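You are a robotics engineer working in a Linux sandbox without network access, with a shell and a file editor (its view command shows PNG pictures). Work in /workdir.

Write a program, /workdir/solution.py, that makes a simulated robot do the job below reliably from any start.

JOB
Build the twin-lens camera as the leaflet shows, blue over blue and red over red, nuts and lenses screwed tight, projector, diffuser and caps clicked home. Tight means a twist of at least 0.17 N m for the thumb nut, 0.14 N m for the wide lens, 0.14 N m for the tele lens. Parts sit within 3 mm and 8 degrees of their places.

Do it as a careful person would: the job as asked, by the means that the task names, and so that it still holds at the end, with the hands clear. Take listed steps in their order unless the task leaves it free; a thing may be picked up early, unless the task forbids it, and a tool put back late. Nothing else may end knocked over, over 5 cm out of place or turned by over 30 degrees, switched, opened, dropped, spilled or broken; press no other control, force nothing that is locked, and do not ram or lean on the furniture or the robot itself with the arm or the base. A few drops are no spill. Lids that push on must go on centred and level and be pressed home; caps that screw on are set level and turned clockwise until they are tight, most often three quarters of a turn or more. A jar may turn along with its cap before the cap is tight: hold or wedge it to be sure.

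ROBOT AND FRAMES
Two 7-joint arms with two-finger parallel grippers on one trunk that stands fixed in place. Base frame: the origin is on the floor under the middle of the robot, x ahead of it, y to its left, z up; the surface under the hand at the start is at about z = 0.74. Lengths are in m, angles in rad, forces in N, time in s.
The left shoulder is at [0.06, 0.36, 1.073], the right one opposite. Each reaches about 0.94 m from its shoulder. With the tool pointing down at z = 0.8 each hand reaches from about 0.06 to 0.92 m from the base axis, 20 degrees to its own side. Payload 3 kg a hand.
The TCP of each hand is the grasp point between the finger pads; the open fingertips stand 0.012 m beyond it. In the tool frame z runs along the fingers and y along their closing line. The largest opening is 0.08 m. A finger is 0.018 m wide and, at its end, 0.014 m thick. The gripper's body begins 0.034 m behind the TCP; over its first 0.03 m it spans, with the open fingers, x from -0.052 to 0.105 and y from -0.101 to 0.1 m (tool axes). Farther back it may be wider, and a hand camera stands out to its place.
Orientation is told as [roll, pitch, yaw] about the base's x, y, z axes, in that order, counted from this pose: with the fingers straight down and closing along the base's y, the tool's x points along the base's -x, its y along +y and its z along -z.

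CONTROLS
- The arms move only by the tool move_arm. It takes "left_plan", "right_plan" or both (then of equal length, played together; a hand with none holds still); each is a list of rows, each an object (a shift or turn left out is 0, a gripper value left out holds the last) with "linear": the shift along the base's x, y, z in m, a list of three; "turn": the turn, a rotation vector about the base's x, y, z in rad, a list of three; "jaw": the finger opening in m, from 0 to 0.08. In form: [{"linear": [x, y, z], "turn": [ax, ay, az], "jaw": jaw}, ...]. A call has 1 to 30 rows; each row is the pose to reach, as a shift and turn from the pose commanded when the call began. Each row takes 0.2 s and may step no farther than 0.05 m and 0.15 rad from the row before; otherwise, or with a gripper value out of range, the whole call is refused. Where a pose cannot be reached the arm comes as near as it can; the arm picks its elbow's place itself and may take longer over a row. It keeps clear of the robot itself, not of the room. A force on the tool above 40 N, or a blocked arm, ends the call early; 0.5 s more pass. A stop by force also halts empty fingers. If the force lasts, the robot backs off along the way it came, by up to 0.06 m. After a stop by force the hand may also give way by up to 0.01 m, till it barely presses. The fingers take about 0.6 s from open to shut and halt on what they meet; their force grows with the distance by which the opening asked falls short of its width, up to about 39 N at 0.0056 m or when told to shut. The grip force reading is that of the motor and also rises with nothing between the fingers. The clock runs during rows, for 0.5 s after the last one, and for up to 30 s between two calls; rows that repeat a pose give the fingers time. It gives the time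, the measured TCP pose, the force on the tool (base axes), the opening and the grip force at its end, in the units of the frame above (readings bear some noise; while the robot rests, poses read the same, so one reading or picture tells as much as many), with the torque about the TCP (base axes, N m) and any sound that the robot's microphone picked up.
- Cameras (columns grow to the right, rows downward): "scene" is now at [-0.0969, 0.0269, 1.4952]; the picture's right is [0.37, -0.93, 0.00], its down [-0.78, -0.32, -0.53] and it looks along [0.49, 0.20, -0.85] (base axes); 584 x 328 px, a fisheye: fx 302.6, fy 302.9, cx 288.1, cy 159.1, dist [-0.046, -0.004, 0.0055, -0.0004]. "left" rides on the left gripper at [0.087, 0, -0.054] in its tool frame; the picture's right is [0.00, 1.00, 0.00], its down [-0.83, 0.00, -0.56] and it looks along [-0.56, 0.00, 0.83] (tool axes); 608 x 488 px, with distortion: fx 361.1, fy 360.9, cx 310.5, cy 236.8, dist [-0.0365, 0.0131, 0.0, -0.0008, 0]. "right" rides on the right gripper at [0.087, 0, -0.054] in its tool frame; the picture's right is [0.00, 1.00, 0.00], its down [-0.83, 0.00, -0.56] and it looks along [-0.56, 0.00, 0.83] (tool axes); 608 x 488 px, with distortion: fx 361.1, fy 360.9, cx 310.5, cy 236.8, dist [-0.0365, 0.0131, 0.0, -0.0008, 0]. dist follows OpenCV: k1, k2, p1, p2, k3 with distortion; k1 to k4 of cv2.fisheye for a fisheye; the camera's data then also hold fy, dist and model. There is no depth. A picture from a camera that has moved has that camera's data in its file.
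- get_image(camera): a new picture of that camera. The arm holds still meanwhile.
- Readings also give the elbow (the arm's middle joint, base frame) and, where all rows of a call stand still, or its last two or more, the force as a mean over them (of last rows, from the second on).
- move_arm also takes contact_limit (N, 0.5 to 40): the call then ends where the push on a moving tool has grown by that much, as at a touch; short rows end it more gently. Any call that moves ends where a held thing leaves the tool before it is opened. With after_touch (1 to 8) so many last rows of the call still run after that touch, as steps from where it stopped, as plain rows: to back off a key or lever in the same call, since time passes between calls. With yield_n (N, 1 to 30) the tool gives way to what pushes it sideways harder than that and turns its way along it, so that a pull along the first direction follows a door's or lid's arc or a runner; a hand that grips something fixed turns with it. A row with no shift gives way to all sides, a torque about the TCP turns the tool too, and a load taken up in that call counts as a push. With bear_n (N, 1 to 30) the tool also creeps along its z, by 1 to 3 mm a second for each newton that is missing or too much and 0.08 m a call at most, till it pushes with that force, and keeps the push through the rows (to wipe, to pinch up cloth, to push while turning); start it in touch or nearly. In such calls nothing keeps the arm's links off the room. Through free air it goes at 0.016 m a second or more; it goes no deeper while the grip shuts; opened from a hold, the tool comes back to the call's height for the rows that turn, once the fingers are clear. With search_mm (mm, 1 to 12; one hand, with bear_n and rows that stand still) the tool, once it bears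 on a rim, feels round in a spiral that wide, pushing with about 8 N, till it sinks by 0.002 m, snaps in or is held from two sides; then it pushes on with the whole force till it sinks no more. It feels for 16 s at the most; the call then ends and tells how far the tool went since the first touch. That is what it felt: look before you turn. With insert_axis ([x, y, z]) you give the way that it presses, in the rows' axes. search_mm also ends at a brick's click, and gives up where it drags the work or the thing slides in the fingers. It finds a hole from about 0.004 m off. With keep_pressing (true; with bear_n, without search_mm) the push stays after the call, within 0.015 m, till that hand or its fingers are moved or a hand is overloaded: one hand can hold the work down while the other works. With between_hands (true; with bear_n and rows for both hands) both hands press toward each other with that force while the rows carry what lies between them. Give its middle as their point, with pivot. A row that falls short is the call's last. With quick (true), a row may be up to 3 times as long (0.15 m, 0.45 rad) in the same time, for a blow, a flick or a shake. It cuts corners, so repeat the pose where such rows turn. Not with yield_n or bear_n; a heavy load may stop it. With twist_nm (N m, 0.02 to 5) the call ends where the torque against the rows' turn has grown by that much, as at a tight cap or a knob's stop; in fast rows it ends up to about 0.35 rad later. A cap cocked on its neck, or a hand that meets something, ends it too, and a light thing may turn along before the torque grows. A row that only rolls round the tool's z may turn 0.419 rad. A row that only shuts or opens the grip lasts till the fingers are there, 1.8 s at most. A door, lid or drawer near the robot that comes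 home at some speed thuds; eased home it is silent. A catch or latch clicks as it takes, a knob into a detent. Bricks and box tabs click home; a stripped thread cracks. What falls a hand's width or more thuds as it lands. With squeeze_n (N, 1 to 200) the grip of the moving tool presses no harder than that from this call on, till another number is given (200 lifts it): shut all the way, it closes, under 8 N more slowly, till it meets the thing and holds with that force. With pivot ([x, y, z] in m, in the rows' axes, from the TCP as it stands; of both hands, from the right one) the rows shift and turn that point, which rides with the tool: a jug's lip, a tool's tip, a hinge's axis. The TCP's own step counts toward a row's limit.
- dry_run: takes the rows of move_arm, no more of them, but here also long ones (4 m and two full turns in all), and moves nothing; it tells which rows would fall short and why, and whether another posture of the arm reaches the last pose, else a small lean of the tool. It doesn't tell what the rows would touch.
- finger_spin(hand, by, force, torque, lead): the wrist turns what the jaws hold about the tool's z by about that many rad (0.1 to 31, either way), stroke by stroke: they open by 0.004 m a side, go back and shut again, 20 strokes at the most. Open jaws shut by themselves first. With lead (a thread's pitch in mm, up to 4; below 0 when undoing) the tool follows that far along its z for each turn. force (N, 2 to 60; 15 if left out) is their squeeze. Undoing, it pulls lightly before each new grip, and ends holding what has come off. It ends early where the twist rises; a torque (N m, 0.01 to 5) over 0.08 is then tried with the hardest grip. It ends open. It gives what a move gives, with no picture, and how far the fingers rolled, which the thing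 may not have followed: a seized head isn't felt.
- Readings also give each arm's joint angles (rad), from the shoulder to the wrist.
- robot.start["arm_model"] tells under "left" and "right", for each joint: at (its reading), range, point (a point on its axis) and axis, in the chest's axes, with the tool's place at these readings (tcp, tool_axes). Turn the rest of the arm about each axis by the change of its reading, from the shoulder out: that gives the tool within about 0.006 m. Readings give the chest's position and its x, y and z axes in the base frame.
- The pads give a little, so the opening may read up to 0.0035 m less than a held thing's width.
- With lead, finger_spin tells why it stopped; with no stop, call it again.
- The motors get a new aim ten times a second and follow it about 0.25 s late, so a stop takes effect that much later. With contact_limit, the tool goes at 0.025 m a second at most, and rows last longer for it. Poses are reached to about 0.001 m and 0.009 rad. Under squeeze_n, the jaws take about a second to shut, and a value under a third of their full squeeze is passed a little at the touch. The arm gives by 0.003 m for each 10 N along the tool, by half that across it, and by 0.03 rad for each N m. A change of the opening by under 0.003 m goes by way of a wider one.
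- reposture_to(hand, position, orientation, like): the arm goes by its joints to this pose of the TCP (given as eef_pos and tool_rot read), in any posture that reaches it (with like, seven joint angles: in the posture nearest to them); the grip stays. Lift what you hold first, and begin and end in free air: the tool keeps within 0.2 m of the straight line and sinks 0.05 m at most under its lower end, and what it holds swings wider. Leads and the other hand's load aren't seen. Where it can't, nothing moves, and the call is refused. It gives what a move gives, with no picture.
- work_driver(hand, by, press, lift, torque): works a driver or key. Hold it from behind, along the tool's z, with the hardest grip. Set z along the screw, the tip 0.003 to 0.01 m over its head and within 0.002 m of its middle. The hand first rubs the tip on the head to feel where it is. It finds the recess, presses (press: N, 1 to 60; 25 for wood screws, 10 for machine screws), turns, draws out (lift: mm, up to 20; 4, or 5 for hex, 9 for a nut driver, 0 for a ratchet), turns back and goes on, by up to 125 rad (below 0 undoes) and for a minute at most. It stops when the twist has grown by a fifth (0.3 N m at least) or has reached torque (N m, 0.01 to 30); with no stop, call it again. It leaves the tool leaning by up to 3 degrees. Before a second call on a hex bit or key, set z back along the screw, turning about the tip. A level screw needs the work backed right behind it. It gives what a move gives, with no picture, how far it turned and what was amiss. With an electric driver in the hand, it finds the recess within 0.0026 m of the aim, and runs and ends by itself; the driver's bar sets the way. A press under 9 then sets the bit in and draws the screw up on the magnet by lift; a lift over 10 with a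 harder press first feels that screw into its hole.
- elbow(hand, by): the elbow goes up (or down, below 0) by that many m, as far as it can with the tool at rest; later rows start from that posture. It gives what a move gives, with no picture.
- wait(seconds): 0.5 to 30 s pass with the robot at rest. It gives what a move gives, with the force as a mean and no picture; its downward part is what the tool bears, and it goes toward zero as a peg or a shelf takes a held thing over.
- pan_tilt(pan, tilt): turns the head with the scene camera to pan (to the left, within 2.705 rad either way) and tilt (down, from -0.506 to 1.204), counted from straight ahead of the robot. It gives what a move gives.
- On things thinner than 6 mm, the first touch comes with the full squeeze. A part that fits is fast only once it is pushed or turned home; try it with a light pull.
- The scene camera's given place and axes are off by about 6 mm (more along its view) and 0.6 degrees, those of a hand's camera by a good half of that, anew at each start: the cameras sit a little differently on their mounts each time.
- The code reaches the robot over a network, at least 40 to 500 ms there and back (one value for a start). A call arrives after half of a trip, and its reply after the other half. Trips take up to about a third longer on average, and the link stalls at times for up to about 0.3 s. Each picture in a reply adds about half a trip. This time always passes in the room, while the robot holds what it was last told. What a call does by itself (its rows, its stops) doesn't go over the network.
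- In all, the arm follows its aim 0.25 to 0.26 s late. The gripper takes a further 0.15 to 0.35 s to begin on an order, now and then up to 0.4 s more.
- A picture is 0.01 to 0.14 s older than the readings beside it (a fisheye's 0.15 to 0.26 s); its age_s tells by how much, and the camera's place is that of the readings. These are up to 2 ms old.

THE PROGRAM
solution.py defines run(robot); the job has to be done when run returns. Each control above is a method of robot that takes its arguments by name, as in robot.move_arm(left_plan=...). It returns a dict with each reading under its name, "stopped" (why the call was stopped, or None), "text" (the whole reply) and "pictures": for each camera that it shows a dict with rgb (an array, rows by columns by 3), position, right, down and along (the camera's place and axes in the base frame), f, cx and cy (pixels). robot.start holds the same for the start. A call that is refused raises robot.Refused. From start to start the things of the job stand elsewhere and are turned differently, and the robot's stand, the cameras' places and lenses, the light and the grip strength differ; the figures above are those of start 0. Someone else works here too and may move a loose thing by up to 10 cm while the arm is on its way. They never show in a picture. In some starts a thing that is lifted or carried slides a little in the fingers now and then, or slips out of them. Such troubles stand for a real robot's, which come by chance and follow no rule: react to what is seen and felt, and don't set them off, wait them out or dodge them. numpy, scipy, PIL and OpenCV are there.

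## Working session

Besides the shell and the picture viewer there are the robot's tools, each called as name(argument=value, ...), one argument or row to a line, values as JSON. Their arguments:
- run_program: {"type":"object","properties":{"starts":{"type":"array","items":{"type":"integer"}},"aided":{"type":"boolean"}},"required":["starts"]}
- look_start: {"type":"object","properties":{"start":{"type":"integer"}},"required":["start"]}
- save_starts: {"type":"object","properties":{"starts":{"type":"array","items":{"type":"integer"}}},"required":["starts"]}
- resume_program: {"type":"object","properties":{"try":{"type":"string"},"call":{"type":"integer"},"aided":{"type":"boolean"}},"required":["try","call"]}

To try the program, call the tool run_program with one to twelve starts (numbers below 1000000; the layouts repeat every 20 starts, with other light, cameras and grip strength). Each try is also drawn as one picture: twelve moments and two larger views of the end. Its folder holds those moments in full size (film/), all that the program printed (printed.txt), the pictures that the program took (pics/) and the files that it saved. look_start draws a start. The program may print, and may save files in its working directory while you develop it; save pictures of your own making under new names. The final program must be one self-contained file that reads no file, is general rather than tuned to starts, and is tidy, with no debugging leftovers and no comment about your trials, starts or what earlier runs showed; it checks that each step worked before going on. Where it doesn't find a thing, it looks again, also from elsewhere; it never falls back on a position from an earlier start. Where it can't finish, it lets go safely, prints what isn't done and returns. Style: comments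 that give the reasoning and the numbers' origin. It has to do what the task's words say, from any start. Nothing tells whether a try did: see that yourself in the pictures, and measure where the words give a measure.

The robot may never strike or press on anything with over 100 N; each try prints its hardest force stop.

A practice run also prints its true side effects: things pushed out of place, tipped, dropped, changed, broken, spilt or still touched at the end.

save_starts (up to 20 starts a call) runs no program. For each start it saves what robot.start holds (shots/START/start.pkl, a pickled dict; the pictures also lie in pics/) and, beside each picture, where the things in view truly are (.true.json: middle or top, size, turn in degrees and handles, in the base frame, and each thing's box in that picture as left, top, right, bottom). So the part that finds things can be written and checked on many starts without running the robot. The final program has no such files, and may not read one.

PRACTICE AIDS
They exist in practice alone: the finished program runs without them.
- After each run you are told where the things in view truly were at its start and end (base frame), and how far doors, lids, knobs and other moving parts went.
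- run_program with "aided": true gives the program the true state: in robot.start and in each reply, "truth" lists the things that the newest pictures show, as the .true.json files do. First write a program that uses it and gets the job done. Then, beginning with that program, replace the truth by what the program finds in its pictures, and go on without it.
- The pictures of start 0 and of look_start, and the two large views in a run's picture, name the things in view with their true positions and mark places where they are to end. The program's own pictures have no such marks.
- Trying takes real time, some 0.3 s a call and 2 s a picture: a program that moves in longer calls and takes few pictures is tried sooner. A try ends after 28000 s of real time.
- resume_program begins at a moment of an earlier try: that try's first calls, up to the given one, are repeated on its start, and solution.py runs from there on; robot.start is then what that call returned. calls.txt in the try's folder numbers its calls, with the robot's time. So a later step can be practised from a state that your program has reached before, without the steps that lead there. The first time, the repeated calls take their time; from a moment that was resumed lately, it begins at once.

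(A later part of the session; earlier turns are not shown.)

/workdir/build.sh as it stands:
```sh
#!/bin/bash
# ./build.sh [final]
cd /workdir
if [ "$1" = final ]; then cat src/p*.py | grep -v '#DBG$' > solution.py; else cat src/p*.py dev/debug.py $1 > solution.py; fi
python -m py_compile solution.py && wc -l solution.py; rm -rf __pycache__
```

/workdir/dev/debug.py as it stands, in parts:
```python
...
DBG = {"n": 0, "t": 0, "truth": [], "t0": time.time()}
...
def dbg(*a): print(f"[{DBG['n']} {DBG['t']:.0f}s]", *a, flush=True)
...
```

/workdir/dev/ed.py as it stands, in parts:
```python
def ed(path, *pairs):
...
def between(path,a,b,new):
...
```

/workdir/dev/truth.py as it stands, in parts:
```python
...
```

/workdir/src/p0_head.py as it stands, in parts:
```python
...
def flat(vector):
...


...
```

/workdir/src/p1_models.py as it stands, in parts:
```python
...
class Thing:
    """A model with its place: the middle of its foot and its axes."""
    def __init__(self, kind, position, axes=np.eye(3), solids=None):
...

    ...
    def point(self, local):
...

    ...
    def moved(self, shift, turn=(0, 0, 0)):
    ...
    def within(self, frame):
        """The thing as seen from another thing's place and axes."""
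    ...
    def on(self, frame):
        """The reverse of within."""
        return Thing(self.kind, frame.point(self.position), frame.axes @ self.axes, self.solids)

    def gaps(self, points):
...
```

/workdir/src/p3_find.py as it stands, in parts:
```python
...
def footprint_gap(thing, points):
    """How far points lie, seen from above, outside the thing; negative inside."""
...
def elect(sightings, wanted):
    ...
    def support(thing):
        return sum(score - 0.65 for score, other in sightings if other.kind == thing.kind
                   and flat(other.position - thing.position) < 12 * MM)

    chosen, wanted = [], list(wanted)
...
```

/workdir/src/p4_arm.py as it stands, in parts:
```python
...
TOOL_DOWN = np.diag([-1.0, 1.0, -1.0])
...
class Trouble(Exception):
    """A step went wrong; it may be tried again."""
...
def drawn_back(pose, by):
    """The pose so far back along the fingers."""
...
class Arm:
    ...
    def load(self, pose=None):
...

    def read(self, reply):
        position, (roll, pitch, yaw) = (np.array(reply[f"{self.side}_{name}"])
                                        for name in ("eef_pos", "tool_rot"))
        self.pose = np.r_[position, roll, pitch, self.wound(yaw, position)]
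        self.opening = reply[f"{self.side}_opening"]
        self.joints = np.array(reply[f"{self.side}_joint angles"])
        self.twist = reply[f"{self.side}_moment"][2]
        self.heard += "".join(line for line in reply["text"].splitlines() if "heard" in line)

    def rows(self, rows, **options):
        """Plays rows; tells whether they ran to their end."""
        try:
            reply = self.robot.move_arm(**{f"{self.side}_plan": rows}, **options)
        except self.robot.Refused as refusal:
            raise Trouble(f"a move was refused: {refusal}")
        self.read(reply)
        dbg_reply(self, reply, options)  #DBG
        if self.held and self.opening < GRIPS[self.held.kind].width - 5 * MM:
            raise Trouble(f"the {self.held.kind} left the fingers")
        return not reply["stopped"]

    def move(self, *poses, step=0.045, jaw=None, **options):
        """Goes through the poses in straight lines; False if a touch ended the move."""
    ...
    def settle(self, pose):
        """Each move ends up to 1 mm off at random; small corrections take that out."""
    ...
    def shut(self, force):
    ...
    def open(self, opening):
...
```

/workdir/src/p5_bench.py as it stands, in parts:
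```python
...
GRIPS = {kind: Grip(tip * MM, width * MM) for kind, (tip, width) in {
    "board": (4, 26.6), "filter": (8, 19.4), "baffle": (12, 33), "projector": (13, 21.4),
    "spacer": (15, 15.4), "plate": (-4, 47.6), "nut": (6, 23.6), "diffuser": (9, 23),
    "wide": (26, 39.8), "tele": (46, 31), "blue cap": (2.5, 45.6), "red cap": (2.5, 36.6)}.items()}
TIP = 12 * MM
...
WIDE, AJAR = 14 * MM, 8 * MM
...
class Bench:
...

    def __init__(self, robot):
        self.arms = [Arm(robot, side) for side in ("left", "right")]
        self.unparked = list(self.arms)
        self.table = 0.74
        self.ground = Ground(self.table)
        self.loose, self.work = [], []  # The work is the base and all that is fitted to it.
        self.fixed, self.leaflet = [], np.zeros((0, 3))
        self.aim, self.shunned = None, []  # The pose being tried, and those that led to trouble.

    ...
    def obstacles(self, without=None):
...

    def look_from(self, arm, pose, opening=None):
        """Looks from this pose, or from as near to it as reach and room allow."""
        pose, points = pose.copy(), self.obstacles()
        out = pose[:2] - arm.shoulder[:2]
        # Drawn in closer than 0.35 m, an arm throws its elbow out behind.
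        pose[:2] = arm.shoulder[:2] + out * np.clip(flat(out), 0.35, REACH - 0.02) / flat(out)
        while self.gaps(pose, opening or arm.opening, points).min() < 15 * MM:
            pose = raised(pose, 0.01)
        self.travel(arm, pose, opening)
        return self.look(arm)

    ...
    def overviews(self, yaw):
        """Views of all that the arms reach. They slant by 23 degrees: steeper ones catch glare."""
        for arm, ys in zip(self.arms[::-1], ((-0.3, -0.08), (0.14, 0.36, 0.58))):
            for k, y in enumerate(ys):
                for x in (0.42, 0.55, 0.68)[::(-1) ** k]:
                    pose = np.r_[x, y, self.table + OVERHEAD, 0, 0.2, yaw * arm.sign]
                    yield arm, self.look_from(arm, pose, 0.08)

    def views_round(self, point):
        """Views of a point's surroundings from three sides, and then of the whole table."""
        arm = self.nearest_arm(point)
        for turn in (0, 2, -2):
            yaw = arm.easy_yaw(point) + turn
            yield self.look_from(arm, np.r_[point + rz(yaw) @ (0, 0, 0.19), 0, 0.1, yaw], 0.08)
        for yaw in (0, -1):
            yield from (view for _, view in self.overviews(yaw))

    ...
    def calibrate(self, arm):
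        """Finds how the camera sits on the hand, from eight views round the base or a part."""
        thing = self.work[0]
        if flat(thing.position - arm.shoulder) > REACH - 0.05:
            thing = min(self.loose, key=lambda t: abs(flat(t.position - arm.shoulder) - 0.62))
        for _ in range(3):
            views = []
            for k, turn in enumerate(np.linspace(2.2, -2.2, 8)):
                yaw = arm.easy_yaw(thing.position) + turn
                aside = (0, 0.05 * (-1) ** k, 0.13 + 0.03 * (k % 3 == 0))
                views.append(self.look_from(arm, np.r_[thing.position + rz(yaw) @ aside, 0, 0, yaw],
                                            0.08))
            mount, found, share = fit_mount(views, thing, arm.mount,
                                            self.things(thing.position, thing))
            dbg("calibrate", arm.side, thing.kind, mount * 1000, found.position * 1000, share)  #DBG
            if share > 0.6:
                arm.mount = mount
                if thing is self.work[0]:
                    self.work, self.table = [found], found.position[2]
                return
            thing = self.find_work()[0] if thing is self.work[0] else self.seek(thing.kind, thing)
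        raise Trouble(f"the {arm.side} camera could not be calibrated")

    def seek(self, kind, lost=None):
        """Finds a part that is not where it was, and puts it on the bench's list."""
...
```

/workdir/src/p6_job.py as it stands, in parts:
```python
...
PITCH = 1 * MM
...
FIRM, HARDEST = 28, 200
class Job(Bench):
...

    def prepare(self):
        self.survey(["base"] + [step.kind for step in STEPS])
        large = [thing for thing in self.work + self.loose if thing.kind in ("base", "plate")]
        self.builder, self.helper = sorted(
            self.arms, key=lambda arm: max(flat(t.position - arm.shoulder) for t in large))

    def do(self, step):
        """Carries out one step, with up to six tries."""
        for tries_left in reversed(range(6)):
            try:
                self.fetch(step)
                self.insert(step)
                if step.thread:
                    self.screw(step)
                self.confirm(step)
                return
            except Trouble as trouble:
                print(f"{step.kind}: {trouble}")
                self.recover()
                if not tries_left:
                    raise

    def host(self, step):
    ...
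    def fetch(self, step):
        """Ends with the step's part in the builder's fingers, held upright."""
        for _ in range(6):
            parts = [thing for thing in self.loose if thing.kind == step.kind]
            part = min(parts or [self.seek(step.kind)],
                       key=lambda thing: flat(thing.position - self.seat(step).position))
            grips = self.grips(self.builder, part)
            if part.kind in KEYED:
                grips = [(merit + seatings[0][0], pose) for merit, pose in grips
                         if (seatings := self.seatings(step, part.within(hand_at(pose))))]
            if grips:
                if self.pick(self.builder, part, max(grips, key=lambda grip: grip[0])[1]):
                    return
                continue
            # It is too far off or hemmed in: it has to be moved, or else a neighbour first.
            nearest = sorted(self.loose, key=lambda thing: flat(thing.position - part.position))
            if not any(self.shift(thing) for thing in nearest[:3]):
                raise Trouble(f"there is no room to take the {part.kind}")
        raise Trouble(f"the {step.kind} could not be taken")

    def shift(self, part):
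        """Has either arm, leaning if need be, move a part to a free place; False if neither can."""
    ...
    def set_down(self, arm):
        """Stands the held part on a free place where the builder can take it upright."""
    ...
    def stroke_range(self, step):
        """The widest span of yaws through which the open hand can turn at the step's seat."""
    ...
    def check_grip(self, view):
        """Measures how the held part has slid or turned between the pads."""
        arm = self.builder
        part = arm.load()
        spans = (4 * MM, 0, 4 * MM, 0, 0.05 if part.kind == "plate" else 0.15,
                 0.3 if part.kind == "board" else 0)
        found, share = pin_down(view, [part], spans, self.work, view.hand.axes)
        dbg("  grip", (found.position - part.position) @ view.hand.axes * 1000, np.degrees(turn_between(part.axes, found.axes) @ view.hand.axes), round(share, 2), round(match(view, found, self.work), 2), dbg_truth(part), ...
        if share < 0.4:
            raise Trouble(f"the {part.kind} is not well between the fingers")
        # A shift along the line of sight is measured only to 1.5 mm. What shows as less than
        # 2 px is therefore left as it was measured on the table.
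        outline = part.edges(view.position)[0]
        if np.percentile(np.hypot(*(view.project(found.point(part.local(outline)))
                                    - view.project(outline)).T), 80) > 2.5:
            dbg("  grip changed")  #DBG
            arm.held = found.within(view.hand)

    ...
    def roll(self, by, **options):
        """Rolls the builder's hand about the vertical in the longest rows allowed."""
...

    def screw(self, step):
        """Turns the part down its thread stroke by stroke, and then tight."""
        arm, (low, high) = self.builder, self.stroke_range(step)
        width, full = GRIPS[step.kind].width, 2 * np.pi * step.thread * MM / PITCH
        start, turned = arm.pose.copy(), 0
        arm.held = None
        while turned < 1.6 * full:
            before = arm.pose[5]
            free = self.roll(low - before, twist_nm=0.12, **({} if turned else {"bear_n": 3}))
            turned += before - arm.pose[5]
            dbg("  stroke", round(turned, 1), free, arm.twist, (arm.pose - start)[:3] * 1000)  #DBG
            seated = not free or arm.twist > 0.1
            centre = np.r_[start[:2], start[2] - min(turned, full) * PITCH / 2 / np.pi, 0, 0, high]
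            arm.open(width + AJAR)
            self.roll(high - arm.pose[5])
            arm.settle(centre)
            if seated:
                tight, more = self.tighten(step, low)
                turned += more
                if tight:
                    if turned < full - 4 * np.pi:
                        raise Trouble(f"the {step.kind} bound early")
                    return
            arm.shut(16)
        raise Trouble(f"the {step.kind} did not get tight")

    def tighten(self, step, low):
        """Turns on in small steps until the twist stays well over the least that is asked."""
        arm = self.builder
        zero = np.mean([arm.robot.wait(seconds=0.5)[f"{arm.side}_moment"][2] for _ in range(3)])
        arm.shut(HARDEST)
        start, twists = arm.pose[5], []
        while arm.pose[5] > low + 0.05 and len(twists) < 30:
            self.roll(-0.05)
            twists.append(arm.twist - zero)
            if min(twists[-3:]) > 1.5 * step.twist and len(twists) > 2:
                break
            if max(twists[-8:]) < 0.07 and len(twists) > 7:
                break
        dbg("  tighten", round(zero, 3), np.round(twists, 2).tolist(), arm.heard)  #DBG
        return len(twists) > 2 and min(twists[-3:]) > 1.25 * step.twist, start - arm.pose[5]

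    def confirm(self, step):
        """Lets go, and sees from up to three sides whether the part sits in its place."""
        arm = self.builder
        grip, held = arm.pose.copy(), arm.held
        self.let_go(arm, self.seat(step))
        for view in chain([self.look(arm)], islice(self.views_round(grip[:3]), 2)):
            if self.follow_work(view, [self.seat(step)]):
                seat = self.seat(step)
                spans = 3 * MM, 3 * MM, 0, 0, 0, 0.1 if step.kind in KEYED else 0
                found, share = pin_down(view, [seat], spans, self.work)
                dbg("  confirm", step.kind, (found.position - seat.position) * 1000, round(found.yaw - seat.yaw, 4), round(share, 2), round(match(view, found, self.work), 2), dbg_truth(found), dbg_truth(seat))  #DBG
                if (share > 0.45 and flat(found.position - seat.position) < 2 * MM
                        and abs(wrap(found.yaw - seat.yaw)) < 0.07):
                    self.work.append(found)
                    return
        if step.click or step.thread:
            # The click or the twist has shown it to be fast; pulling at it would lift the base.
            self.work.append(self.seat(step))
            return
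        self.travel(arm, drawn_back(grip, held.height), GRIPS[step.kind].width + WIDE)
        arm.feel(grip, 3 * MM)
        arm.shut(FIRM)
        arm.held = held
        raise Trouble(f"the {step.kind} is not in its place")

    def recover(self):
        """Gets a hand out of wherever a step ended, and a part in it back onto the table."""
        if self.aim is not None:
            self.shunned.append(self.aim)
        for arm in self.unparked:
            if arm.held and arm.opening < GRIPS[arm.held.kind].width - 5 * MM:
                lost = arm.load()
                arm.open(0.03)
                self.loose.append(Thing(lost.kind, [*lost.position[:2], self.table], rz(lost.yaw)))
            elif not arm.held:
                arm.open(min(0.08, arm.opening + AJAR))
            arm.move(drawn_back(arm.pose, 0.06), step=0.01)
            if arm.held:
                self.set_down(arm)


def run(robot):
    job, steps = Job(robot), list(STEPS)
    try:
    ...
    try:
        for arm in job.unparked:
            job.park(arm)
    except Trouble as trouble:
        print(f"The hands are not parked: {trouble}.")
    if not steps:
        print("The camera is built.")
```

View /workdir/runs/019_start118/film.png

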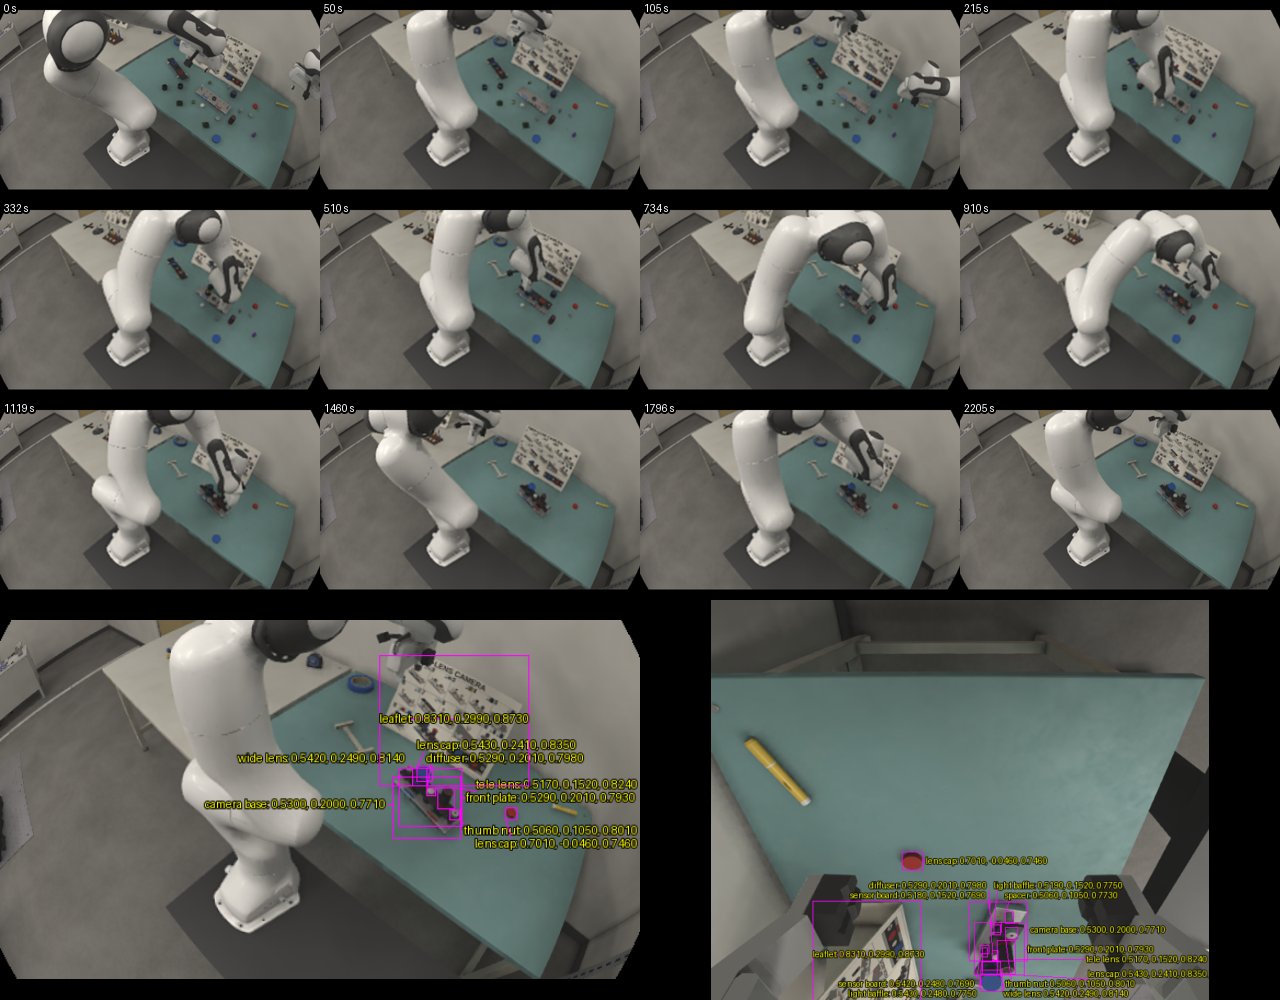

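```bash
cd /workdir && for r in runs/019_* runs/01[0-8]_* runs/00[89]*; do grep -H -B4 -A3 -e 'left the tool' -e 'left the fingers' $r/printed.txt | grep -v unwind | cut -c1-260; done | head -70; grep -h 'grip \[' runs/019_*/printed.txt | cut -c1-100 | awk '{print}' | head -70
```

```text
runs/019_start102/printed.txt-[768 1328s] == wide -50
runs/019_start102/printed.txt-[772 1336s]   pick wide [-0.7  1.2  0. ] 0.96 T[-0.3 -0.4  0.2]
runs/019_start102/printed.txt-[775 1339s]   pick wide [ 0.1 -0.1  0. ] 0.97 T[-0.4 -0.3  0.2]
runs/019_start102/printed.txt-[787 1356s]   held [-0.4 -0.1 38.2] 0.0391 0.96 T[ 0.5 -0.2  0.2]
runs/019_start102/printed.txt:[789 1364s]   STOP stopped in row 21 (left hand): the held thing left the tool; the commanded pose is now the measured one [493.4 172.  858.2  -0.1  -0.2  33.7]
runs/019_start102/printed.txt:wide: the wide left the fingers
runs/019_start102/printed.txt-[794 1375s]   pick tele [-0.2  0.1  0. ] 0.93 T[-0.3 -0.2  0.2]
runs/019_start102/printed.txt-[797 1379s]   pick tele [-0.  -0.4  0. ] 0.93 T[-0.3  0.2  0.2]
runs/019_start102/printed.txt-[808 1394s]   held [ 0.3 -0.2 58.2] 0.03 0.96 T[-0.4  0.1  0.2]
--
runs/019_start102/printed.txt-[1225 2118s]   pick tele [-1.  -1.1  0. ] 0.93 T[ 0.1 -0.3  0.2]
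runs/019_start102/printed.txt-[1228 2121s]   pick tele [-0.2 -0.6  0. ] 0.89 T[0.3 0.4 0.2]
runs/019_start102/printed.txt-[1239 2137s]   held [ 0.3 -0.2 57.6] 0.0303 0.86 T[0.3 0.2 0.2]
runs/019_start102/printed.txt-[1240 2139s]   set down left tele [ 0.3  0.1  0.8  0.   0.  -2.1]
runs/019_start102/printed.txt:wide: the tele left the fingers
runs/019_start102/printed.txt-[1247 2155s]   pick tele [-2.   0.8  0. ] 0.81 T[ 1.  -0.6  0.2]
runs/019_start102/printed.txt-[1250 2158s]   pick tele [-0.3  0.3  0. ] 0.79 T[ 1.3 -0.9  0.2]
runs/019_start102/printed.txt-[1257 2169s]   held [-0.4 -0.2 58.3] 0.03 0.72 T[ 0.4 -1.1  0.2]
runs/019_start118/printed.txt-[728 901s] == wide -50
runs/019_start118/printed.txt-[731 906s]   pick wide [-0.7  1.3  0. ] 0.95 T[-0.5 -0.4 -0.5]
runs/019_start118/printed.txt-[734 908s]   pick wide [0. 0. 0.] 0.93 T[-0.5 -0.4 -0.5]
runs/019_start118/printed.txt-[745 918s]   held [-0.8  0.2 37.3] 0.0388 0.9 T[-0.7 -0.  -0.5]
runs/019_start118/printed.txt:[747 922s]   STOP stopped in row 8 (left hand): the held thing left the tool; the commanded pose is now the measured one [630.9 153.5 867.9   0.   -0.2  -3.3]
runs/019_start118/printed.txt:wide: the wide left the fingers
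runs/019_start118/printed.txt-[752 932s]   pick wide [ 8.9 -9.2  0. ] 0.23 T[ 20.3 -24.3  -0.5]
runs/019_start118/printed.txt-[755 938s] seek wide [(0.93, array([660.6, 119.4, 740.4]))]
runs/019_start118/printed.txt-[758 943s]   pick wide [0.1 0.3 0. ] 0.95 T[ 0.3  0.3 -0.5]
[132 186s]   grip [-0.   0.   0.1] [ 0.   0.4 -0.2] 0.74 0.88 T[-0.5  0.8  0.1]yaw1 T[-0.6  0.9  0.2
[162 221s]   grip [-0.3  0.   0.3] [ 0.   0.5 -0.4] 0.74 0.89 T[-0.2 -0.1  0.1]yaw-0 T[-0.2  0.2  0.
[192 258s]   grip [ 0.6  0.  -0.3] [ 0. -0. -0.] 0.69 0.98 T[-0.3 -0.3  0.3] T[-0.1 -0.9 -0. ]
[224 291s]   grip [ 0.6  0.  -0.4] [0.  0.3 0. ] 0.69 0.98 T[0.3 0.7 0. ] T[ 0.3  0.1 -0.4]
[253 329s]   grip [ 0.1 -0.   0. ] [-0.   0.4 -0. ] 0.98 1.0 T[ 0.2  0.4 -0.1] T[ 0.2  0.4 -0.1]
[285 363s]   grip [-0.1 -0.   0.1] [ 0.   0.2 -0. ] 0.93 1.0 T[0.1 0.2 0.1] T[0.1 0.4 0.2]
[312 393s]   grip [ 0.8 -0.  -0.6] [ 0.  -0.1  0. ] 0.71 0.92 T[-0.5  0.4 -0.1] T[-0.4 -0.4 -0.7]
[341 426s]   grip [-0.2  0.   0.4] [0.  0.6 0. ] 0.8 0.79 T[-0.5  0.2 -0.3] T[-0.6  0.5  0.1]
[396 506s]   grip [-0.4 -0.   0.4] [-0.   0.7 -0. ] 0.87 0.38 T[ 0.3  0.  -0. ] T[0.5 0.6 0.4]
[432 567s]   grip [-0. -0. -0.] [ 0.  0. -0.] 0.63 0.94 T[ 0.1  0.3 -0.4]yaw0 T[ 0.1  0.3 -0.4]yaw0
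[466 610s]   grip [ 0.8  0.  -0.5] [0.  0.4 0. ] 0.92 0.99 T[-0.1 -0.6  0.5] T[ 0.2  0.1 -0. ]
[1025 1144s]   grip [ 0.4  0.  -0.4] [-0.   0.1  0. ] 0.92 0.98 T[-0.7  0.5 -0.1] T[-0.4  0.2 -0.5]
[1036 1172s]   grip [ 0.7 -0.  -2.9] [ 0.  -0.3 -0. ] 0.91 0.99 T[-0.4  0.7  3.2]tilt1 T[0.1 0.2 0.3
[1047 1198s]   grip [ 0.6  0.  -0.3] [-0.   0.4  0. ] 0.88 0.99 T[-0.3  0.1  0.3]tilt1 T[ 0.  -0.2  
[1084 1256s]   grip [ 0.4  0.  -0.3] [ 0.  -0.2 -0. ] 0.9 0.98 T[-0.6 -0.3  0.5] T[-0.4  0.1  0.2]
[1096 1283s]   grip [ 0.6  0.  -3.7] [ 0.  -0.1 -0. ] 0.94 0.99 T[ 0.1 -0.8  4.2] T[ 0.3 -0.3  0.5]
[1107 1313s]   grip [ 0.5  0.  -0.2] [0.  0.7 0. ] 0.96 1.0 T[-0.3  0.2  0.2] T[ 0.  -0.1  0. ]
[1142 1368s]   grip [ 0.9 -0.  -0.6] [ 0.   0.2 -0. ] 0.98 0.99 T[-0.3 -1.1  0.9] T[-0.1 -0.2  0.3]
[1153 1394s]   grip [ 1.3 -0.  -3.9] [0.  0.4 0. ] 0.91 0.99 T[-1.  -2.   4.3] T[-0.6 -0.8  0.4]
[1164 1424s]   grip [ 0.7  0.  -0.4] [-0.   0.4  0. ] 0.91 0.97 T[0.1 0.2 0.6] T[ 0.5 -0.3  0.2]
[1192 1474s]   grip [ 0.4  0.  -0.2] [-0.   0.3  0. ] 0.96 0.99 T[-0.2 -0.2  0.4] T[-0.1  0.2  0.2]
[1203 1500s]   grip [ 0.3 -0.  -4.4] [-0.   0.5  0. ] 0.91 0.97 T[0.4 0.7 4.4] T[0.5 0.9 0. ]
[1210 1516s]   grip [-2.2 -0.   4. ] [-0.   9.4  0. ] 0.27 0.37 T[-1.1  1.3  0.8] T[-2.1 -1.9  4.9]
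[120 224s]   grip [ 0.1  0.  -0. ] [ 0.   0.2 -0.7] 0.75 0.88 T[0.2 0.6 0.2]yaw0 T[0.2 0.5 0.2]yaw-0
[176 319s]   grip [ 0.3 -0.   2.4] [ 0.   0.8 -0. ] 0.78 0.9 T[-0.2  0.4 -2.1]yaw0 T[-0.2  0.2  0.4]
[205 361s]   grip [ 0.4  0.  -0.4] [ 0.   0.1 -0. ] 0.69 0.99 T[0.1 0.  0. ] T[ 0.3 -0.3 -0.3]
[232 403s]   grip [ 0.8 -0.   2.4] [0.  0.3 0. ] 0.79 0.98 T[-0.5  0.  -2.6] T[-0.2 -0.7 -0.2]
[260 452s]   grip [ 0.3  0.  -0.2] [-0.  -0.1  0. ] 0.98 0.99 T[ 0.1 -0.1  0.9] T[ 0.2 -0.4  0.7]
[291 502s]   grip [ 0.3 -0.  -0.3] [ 0.  0. -0.] 0.86 1.0 T[-0.1 -0.5  0.6] T[-0.1 -0.9  0.3]
[322 550s]   grip [ 0.8  0.  -0.5] [-0.   0.2 -0. ] 0.71 0.94 T[ 0.4 -0.3  0. ] T[ 0.5 -1.1 -0.5]
[349 593s]   grip [0.  0.  0.2] [-0.   0.5  0. ] 0.81 0.79 T[ 0.2 -0.   0.2]tilt1 T[0.2 0.1 0.4]tilt
[400 698s]   grip [-0.9 -0.   1.2] [0.  1.1 0. ] 0.87 0.68 T[ 0.  -1.4 -1.5]tilt1 T[-0.2 -0.3 -0.2]t
[440 770s]   grip [ 0.5  0.  -0.6] [-0.  -0.1 -0. ] 0.68 0.89 T[-0.1  0.1  0.3]yaw-0 T[-0.2 -0.4 -0.
[471 821s]   grip [ 1.1 -0.   1.5] [-0.   0.2  0. ] 0.92 0.98 T[-0.3 -0.2 -1.9] T[-0.4  0.8 -0.4]
[658 1125s]   grip [ 1.   0.  -0.7] [ 0.   0.2 -0. ] 0.98 0.99 T[-0.2 -0.9  0.6] T[ 0.2  0.1 -0.1]
[758 1313s]   grip [-1.2 -0.   1.4] [ 0.   0.3 -0. ] 0.89 0.92 T[ 1.9 -0.5  1. ]tilt1 T[ 0.7 -0.2  2
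[121 208s]   grip [ 0.8 -0.  -0.8] [-0.   0.1 -0.1] 0.74 0.93 T[-0.6  1.5  0.9]yaw0 T[-0.3  0.7  0.1
[154 250s]   grip [ 0.6 -0.  -0.5] [-0.   0.4 -0.2] 0.79 0.92 T[-0.   1.1  0.2]yaw1 T[ 0.2  0.6 -0.3
[185 302s]   grip [ 1.7 -0.  -1.6] [0.  0.2 0. ] 0.76 0.97 T[-0.4  1.3  0.1] T[ 0.2 -0.2 -1.5]
[216 341s]   grip [ 1.2 -0.  -1. ] [ 0. -0.  0.] 0.78 0.98 T[-0.   1.   0.2] T[ 0.3 -0.2 -0.8]
[244 382s]   grip [ 0.9 -0.  -1. ] [0. 0. 0.] 0.95 1.0 T[-0.4  0.8  0.7] T[-0.1 -0.1 -0.3]
[270 424s]   grip [ 0.4  0.  -0.6] [ 0.  -0.4 -0. ] 0.74 1.0 T[-0.8  0.7  1. ] T[-0.6  0.3  0.4]
[324 507s]   grip [ 2.   0.  -1.2] [-0.   0.1 -0. ] 0.72 0.97 T[-0.6  1.8  0.3] T[ 0.1  0.  -0.9]
[353 546s]   grip [ 0.8  0.  -0.3] [-0.   0.6 -0. ] 0.84 0.85 T[-1.   1.5  0.7] T[-0.7  0.9  0.4]
[411 638s]   grip [ 0.8 -0.  -0.3] [-0.   0.5 -0. ] 0.8 0.86 T[-0.7  1.5  1. ] T[-0.4  0.9  0.7]
[415 644s]   grip [ 0.7  0.  -0.3] [0.  0.5 0. ] 0.82 0.84 T[-0.4  1.3  1.1] T[-0.1  0.8  0.8]
[456 707s]   grip [1.  0.  4.6] [-0.  -0.7  0. ] 0.74 0.97 T[-0.   0.6 -5.3]tilt1yaw0 T[ 0.  -0.5 -0
[492 763s]   grip [ 1.9  0.  -1.2] [0.  0.3 0. ] 0.96 0.98 T[-0.3 -2.   0.3] T[ 0.2 -0.2 -1. ]
[625 987s]   grip [ 1.7  0.  -1.1] [-0.   0.3 -0. ] 0.94 1.0 T[-1.6 -1.2  0.6] T[-0.8  0.2 -0.5]
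[727 1162s]   grip [ 0.2 -0.  -0.3] [-0.  -1.7 -0. ] 0.88 0.89 T[-0.5 -0.1  1.8]tilt2 T[-0.3 -0.5  1
[783 1248s]   grip [ 0.3 -0.  -0.4] [ 0.  -0.3 -0. ] 0.82 0.94 T[-0.4 -1.   0.3] T[-0.3 -0.6 -0.1]
[859 1381s]   grip [ 0.4 -0.  -0.2] [-0.   0.2 -0. ] 0.69 0.93 T[-0.7 -2.2  0.3]tilt1 T[-0.6 -1.9  0
[928 1507s]   grip [ 0.7 -0.  -0.7] [-0.  -0.2  0. ] 1.0 1.0 T[-0.9  0.5  0.7] T[-0.6 -0.2 -0. ]
[948 1571s]   grip [0. 0. 0.] [0. 0. 0.] 0 0.1 T[ 91.9  43.7 -97.1] T[ 91.9  43.7 -97.1]
[981 1621s]   grip [ 1.2 -0.  -1. ] [ 0.   0.6 -0. ] 1.0 1.0 T[-0.9  0.4  1.1] T[ 0.1 -0.3  0.2]
[124 175s]   grip [-0.  0.  0.] [ 0.   0.2 -0.2] 0.76 0.92 T[-0.1 -0.2  0. ]yaw1 T[-0.1 -0.2  0.1]ya
[153 205s]   grip [-0.1 -0.   0. ] [ 0.  -0.  -0.1] 0.76 0.88 T[ 0.4  0.1 -0.2]tilt1yaw1 T[ 0.4  0.2
[178 230s]   grip [ 0.2  0.  -0.1] [0.  0.2 0. ] 0.72 0.95 T[-0.2 -0.6 -0.9] T[-0.1 -0.7 -0.9]
[206 258s]   grip [ 0.5  0.  -0.5] [-0.  -0.2 -0. ] 0.75 0.95 T[ 0.2  0.1 -0.1] T[ 0.4 -0.4 -0.6]
[237 290s]   grip [ 0.1  0.  -0.1] [ 0.   0.1 -0. ] 0.98 0.99 T[ 0.3 -0.7 -0.6] T[ 0.4 -0.8 -0.7]
[266 324s]   grip [ 0.1 -0.  -0.1] [-0. -0.  0.] 0.89 0.99 T[ 0.3 -0.5 -0.4] T[ 0.3 -0.6 -0.4]
[298 358s]   grip [ 1.1  0.  -0.6] [-0.   0.5 -0. ] 0.75 0.92 T[-0.5 -0.1 -0.5] T[-0.3 -1.  -1. ]
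[332 396s]   grip [0.4 0.  1.1] [-0. -0.  0.] 0.8 0.78 T[ 0.4 -0.3 -1.9] T[ 0.5 -0.7 -0.8]
[363 437s]   grip [-0.5 -0.   0.4] [-0.   0.4 -0. ] 0.79 0.81 T[ 0.4 -0.2 -0.2] T[0.2 0.3 0.3]
[395 475s]   grip [ 0.1 -0.   3. ] [0.  0.7 0. ] 0.6 0.95 T[ 0.  -0.7 -3.4]tilt1yaw-0 T[ 0.1 -0.7 -0
[427 511s]   grip [ 0.6  0.  -0.4] [0.  0.3 0. ] 0.96 0.98 T[-0.   0.4 -0.5] T[ 0.4 -0.1 -0.9]
[608 732s]   grip [ 0.8 -0.  -0.5] [-0.   0.2  0. ] 0.91 0.96 T[ 0.2 -0.8  0. ] T[ 0.5 -0.1 -0.5]
[718 890s]   grip [-0.3  0.   0.2] [ 0.  -0.4  0. ] 0.96 0.92 T[ 1.1 -2.   1. ] T[ 1.  -1.8  1.2]
[776 963s]   grip [-0.2  0.   0.1] [-0.  -0.2  0. ] 0.72 0.89 T[ 0.2 -0.2 -0.5] T[ 0.2 -0.3 -0.5]
[847 1071s]   grip [-0.5  0.   0.5] [-0.   0.1 -0. ] 0.72 0.91 T[-0.1 -0.5 -0.5] T[-0.3 -1.  -0. ]
```

```bash
cd /workdir/dev && cat > /tmp/e1.py <<'EOF'
from ed import *
ed('p1_models.py',
'''        """The reverse of within."""
        return Thing(self.kind, frame.point(self.position), frame.axes @ self.axes, self.solids)
''','''        """The reverse of within. The axes are squared anew, or their rounding would compound."""
        axes = Rotation.from_matrix(frame.axes @ self.axes).as_matrix()
        return Thing(self.kind, frame.point(self.position), axes, self.solids)
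''')
ed('p3_find.py',
'''                   and flat(other.position - thing.position) < 12 * MM)
''','''                   and np.linalg.norm(other.position - thing.position) < 12 * MM)
''')
ed('p5_bench.py',
'''"baffle": (12, 33)''','''"baffle": (10, 33)''',
'''"wide": (26, 39.8), "tele": (46, 31)''','''"wide": (20, 39.8), "tele": (37, 31)''',
'''    def look_from(self, arm, pose, opening=None):
        """Looks from this pose, or from as near to it as reach and room allow."""
        pose, points = pose.copy(), self.obstacles()
''','''    def look_from(self, arm, pose):
        """Looks from this pose, or from as near to it as reach and room allow."""
        pose, points, opening = pose.copy(), self.obstacles(), None if arm.held else 0.08
''',
'''yield arm, self.look_from(arm, pose, 0.08)''','''yield arm, self.look_from(arm, pose)''',
'''0, 0.1, yaw], 0.08)''','''0, 0.1, yaw])''',
'''                views.append(self.look_from(arm, np.r_[thing.position + rz(yaw) @ aside, 0, 0, yaw],
                                            0.08))
''','''                pose = np.r_[thing.position + rz(yaw) @ aside, 0, 0, yaw]
                views.append(self.look_from(arm, pose))
''')
ed('p6_job.py',
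'''            nearest = sorted(self.loose, key=lambda thing: flat(thing.position - part.position))
            if not any(self.shift(thing) for thing in nearest[:3]):
''','''            nearest = sorted(self.loose, key=lambda thing: footprint_gap(thing, part.position))
            if not any(self.shift(thing) for thing in nearest
                       if footprint_gap(thing, part.position) < part.radius + 0.04):
''',
'''        # 2 px is therefore left as it was measured on the table.''','''        # 2.5 px is therefore left as it was measured on the table.''')
between('p6_job.py','''    def screw(self, step):''','''    def confirm(self, step):''','''    def screw(self, step):
        """Turns the part down its thread stroke by stroke, and then tight."""
        arm, (low, high) = self.builder, self.stroke_range(step)
        grip, full = GRIPS[step.kind], 2 * np.pi * step.thread * MM / PITCH
        x, y, _ = arm.load().position
        arm.held, turned, seated, peaks = None, 0, False, []

        def take_anew(yaw):
            rest = np.clip(full - turned, 0, full) * PITCH / (2 * np.pi)
            arm.open(grip.width + AJAR)
            self.roll(yaw - arm.pose[5])
            arm.settle(np.r_[x, y, self.table + step.z * MM + rest + grip.tip + TIP, 0, 0, yaw])

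        while turned < 1.6 * full:
            before = arm.pose[5]
            if seated:
                peaks.append(self.tighten(step, low))
                seated = peaks[-1] > 0.1 or not peaks.pop()
            else:
                # The first stroke presses a little, so that the thread takes.
                free = self.roll(low - before, twist_nm=0.12, **({} if turned else {"bear_n": 3}))
                seated = not free or arm.twist > 0.1
            turned += before - arm.pose[5]
            dbg("  stroke", round(turned, 1), not seated, arm.twist, (arm.pose[:3] - (x, y, self.table)) * 1000)  #DBG
            if peaks and turned < full - 4 * np.pi:
                break
            # A weak grip slips at about 0.2 N m but gains a degree with each pass, so each
            # further pass may do with less of a margin: from a half down to a tenth.
            if peaks and (max(peaks) > (1.6 - 0.1 * len(peaks)) * step.twist or len(peaks) == 5):
                if max(peaks) < 1.1 * step.twist:
                    self.doubts.append(f"the {step.kind} took a twist of only {max(peaks):.2f} N m")
                return
            take_anew(high)
            if not seated:
                arm.shut(16)
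        turned = min(turned, full)
        while turned > -np.pi:
            take_anew(low)
            arm.shut(HARDEST)
            self.roll(high - low)
            turned -= high - low
        arm.held = Thing(step.kind, [0, 0, grip.tip + TIP], TOOL_DOWN)
        raise Trouble(f"the {step.kind} did not run down its thread")

    def tighten(self, step, low):
        """Turns on in small steps with the hardest grip; gives the highest twist that lasted.

        A reading is off by 0.02 N m, so three in a row are averaged. It ends at one and a half
        times the twist that is asked: the base would turn along at about 0.4 N m.
        """
        arm = self.builder
        zero = np.mean([arm.robot.wait(seconds=0.5)[f"{arm.side}_moment"][2] for _ in range(3)])
        arm.shut(HARDEST)
        twists, peak = [0, 0], 0
        while arm.pose[5] > low + 0.05 and len(twists) < 30 and peak < 1.5 * step.twist:
            self.roll(-0.05)
            twists.append(arm.twist - zero)
            peak = max(peak, np.mean(twists[-3:]))
        dbg("  tighten", round(zero, 3), round(peak, 3), np.round(twists[2:], 2).tolist(), arm.heard)  #DBG
        return peak

''')
ed('p6_job.py','''                peaks.append(self.tighten(step, low))
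                seated = peaks[-1] > 0.1 or not peaks.pop()
''','''                peak = self.tighten(step, low)
                seated = peak > 0.1
                peaks += [peak] if seated else []
''',
'''            if arm.held and arm.opening < GRIPS[arm.held.kind].width - 5 * MM:
                lost = arm.load()
                arm.open(0.03)
                self.loose.append(Thing(lost.kind, [*lost.position[:2], self.table], rz(lost.yaw)))
            elif not arm.held:
                arm.open(min(0.08, arm.opening + AJAR))
            arm.move(drawn_back(arm.pose, 0.06), step=0.01)
            if arm.held:
                self.set_down(arm)
''','''            lost = arm.load() if arm.has_lost_part() else None
            if lost or not arm.held:
                arm.open(min(0.08, arm.opening + AJAR))
            arm.move(drawn_back(arm.pose, 0.06), step=0.01)
            if lost:
                self.seek(lost.kind, lost.moved(UP * (self.table - lost.position[2])))
            elif arm.held:
                self.set_down(arm)
''',
'''    def prepare(self):
''','''    def __init__(self, robot):
        super().__init__(robot)
        self.builder, self.doubts = self.arms[0], []

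    def prepare(self):
''',
'''        self.builder, self.helper = sorted(
            self.arms, key=lambda arm: max(flat(t.position - arm.shoulder) for t in large))
''','''        self.builder = min(self.arms,
                           key=lambda arm: max(flat(t.position - arm.shoulder) for t in large))
''',
'''    if not steps:
        print("The camera is built.")
''','''    if not steps:
        print(", but ".join(["The camera is built"] + job.doubts) + ".")
''',
'''        for tries_left in reversed(range(6)):
            try:
                self.fetch(step)
''','''        for tries_left in reversed(range(6)):
            try:
                self.recover()
                self.fetch(step)
''',
'''                print(f"{step.kind}: {trouble}")
                self.recover()
                if not tries_left:
                    raise
''','''                print(f"{step.kind}: {trouble}")
                self.troubled = True
                if not tries_left:
                    raise
''',
'''        self.builder, self.doubts = self.arms[0], []
''','''        self.builder, self.troubled, self.doubts = self.arms[0], False, []
''',
'''        if self.aim is not None:
            self.shunned.append(self.aim)
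        for arm in self.unparked:
''','''        if not self.troubled:
            return
        self.troubled = False
        if self.aim is not None:
            self.shunned.append(self.aim)
        for arm in self.unparked:
''',
'''    try:
        for arm in job.unparked:
''','''    try:
        job.recover()
        for arm in job.unparked:
''')
ed('p4_arm.py',
'''        if self.held and self.opening < GRIPS[self.held.kind].width - 5 * MM:
            raise''','''        if self.has_lost_part():
            raise''',
'''    def read(self, reply):
''','''    def has_lost_part(self):
        return self.held and self.opening < GRIPS[self.held.kind].width - 5 * MM

    def read(self, reply):
''')
EOF
python /tmp/e1.py && cd .. && ./build.sh && cd dev && cat t_plan.py | head -50 && time python t_plan.py 2>&1 | tail -30
```

```text
Traceback (most recent call last):
  File "/tmp/e1.py", line 1, in <module>
    from ed import *
ModuleNotFoundError: No module named 'ed'
```

```bash
cd /workdir/dev && PYTHONPATH=/workdir/dev python /tmp/e1.py && cd .. && ./build.sh && cd dev && cat t_plan.py | head -50 && time python t_plan.py 2>&1 | tail -30
```

```text
1552 solution.py
from vis import *
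from truth import alltruth
from t_det import kind,WANT
import pickle,time,types
st=pickle.load(open('/workdir/shots/0/start.pkl','rb'))
for lay in range(20):
    t0=time.time()
    T=alltruth(lay); C,bare,seen,lf=pickle.load(open('/tmp/det%d.pkl'%lay,'rb'))
    S=[(1,Thing(k,p,rz(y))) for k,p,y in C if not(k=='baffle' and any(kind(t)=='tele' and flat(p-t['centre'])<.02 for t in T))]
    S+=[(.8,Thing(kind(t),[*t['centre'][:2],.74+.014*(kind(t)=='plate')],rz(np.radians(t['yaw'])))) for t in T if kind(t) in MODELS]
    j=Job(types.SimpleNamespace(start=st)); j.ground.bare,j.ground.seen=bare,seen
    miss=j.take_stock(S,WANT)
    j.builder,j.helper=j.arms; out=[]
    for step in STEPS:
        ps=[t for t in j.loose if t.kind==step.kind]
        if ps:
            part=min(ps,key=lambda t:flat(t.position-j.seat(step).position))
            g=j.grips(j.builder,part)
            if part.kind in KEYED: g=[(m,p) for m,p in g if j.seatings(step,part.within(hand_at(p)))]
            if not g:
                g=[(m,a,p) for a in j.arms for m,p in j.grips(a,part,(0,-.15,.15,-.3,.3))[:1]]
                if not g: out.append('NOGRIP '+step.kind)
                else:
                    m,a,p=max(g,key=lambda x:x[0]); fp=j.free_places(part,{a,j.builder})
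                    gp=j.gaps(p,GRIPS[part.kind].width+WIDE,j.obstacles(part)).min()*1000
                    out.append('%s:%s%s%s%s'%(step.kind,a.side[0],'/%.2f'%p[4] if p[4] else '','(gap %.0f)'%gp if gp<6 else '','' if len(fp)>5 else ' FEW%d'%len(fp)))
            else:
                gp=j.gaps(g[0][1],GRIPS[part.kind].width+WIDE,j.obstacles(part)).min()*1000
                if flat(g[0][1][:3]-part.position)>.001: out.append('offset %.0f'%(flat(g[0][1][:3]-part.position)*1000))
                if gp<6: out.append('%s(gap %.0f)'%(step.kind,gp))
            j.loose.remove(part)
        j.builder.held=Thing(step.kind,[0,0,GRIPS[step.kind].tip+TIP],TOOL_DOWN)
        if step.kind not in KEYED and not j.seatings(step,j.builder.held): out.append('NOSEAT '+step.kind)
        if step.thread:
            try:
                lo,hi=j.stroke_range(step)
                if hi-lo<4.5: out.append('%s stroke %.1f'%(step.kind,hi-lo))
            except Trouble as e: out.append('NOSTROKE '+step.kind)
        j.work.append(j.seat(step))
    print(lay,'miss',miss,'%.0fs'%(time.time()-t0),out,flush=True)
0 miss 0 3s ['filter(gap 2)', 'projector:r', 'spacer:r', 'offset 48', 'plate(gap 1)', 'blue cap:r']
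1 miss 0 4s ['spacer:r', 'tele:r/-0.30', 'blue cap:r']
2 miss 0 3s ['board(gap 2)', 'spacer:r', 'red cap:r']
3 miss 0 4s ['projector:r', 'spacer:r', 'nut(gap 1)', 'nut:r', 'wide:r']
4 miss 0 4s ['spacer(gap 4)', 'NOGRIP nut', 'diffuser:r', 'wide:r', 'red cap:r/-0.30']
5 miss 0 4s ['board(gap 4)', 'spacer:r', 'red cap:r/-0.15']
6 miss 0 4s ['diffuser:r', 'wide:r', 'tele:r', 'red cap:r']
7 miss 0 3s ['projector:r', 'plate(gap 3)', 'nut stroke 1.5', 'tele:r']
8 miss 0 4s ['spacer:r', 'nut(gap 1)', 'nut:r', 'diffuser:r', 'wide:r', 'blue cap:r']
9 miss 0 5s ['filter:l/-0.30', 'spacer:r', 'nut:r', 'nut:r', 'diffuser:r', 'tele:r', 'blue cap:r']
10 miss 0 3s ['nut:r', 'diffuser:r', 'tele:r']
11 miss 0 3s ['projector:r', 'diffuser:r']
12 miss 0 4s ['projector:r', 'nut:r', 'nut:r', 'tele:r']
13 miss 0 3s ['spacer:r', 'diffuser:r', 'tele:r']
14 miss 0 3s ['board(gap 3)', 'blue cap:r', 'red cap:r']
15 miss 0 4s ['spacer:r', 'diffuser:r/-0.30', 'blue cap:l/-0.30']
16 miss 0 5s ['projector:r', 'spacer:r', 'spacer:r', 'nut(gap 1)', 'nut:r', 'diffuser:r', 'tele:r', 'blue cap:r', 'red cap:r']
17 miss 0 3s ['filter(gap 3)', 'diffuser(gap 3)']
18 miss 0 3s ['diffuser(gap 3)']
19 miss 0 4s ['nut:r', 'tele:r']
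real	1m13.504s
user	1m12.579s
sys	0m0.195s
```

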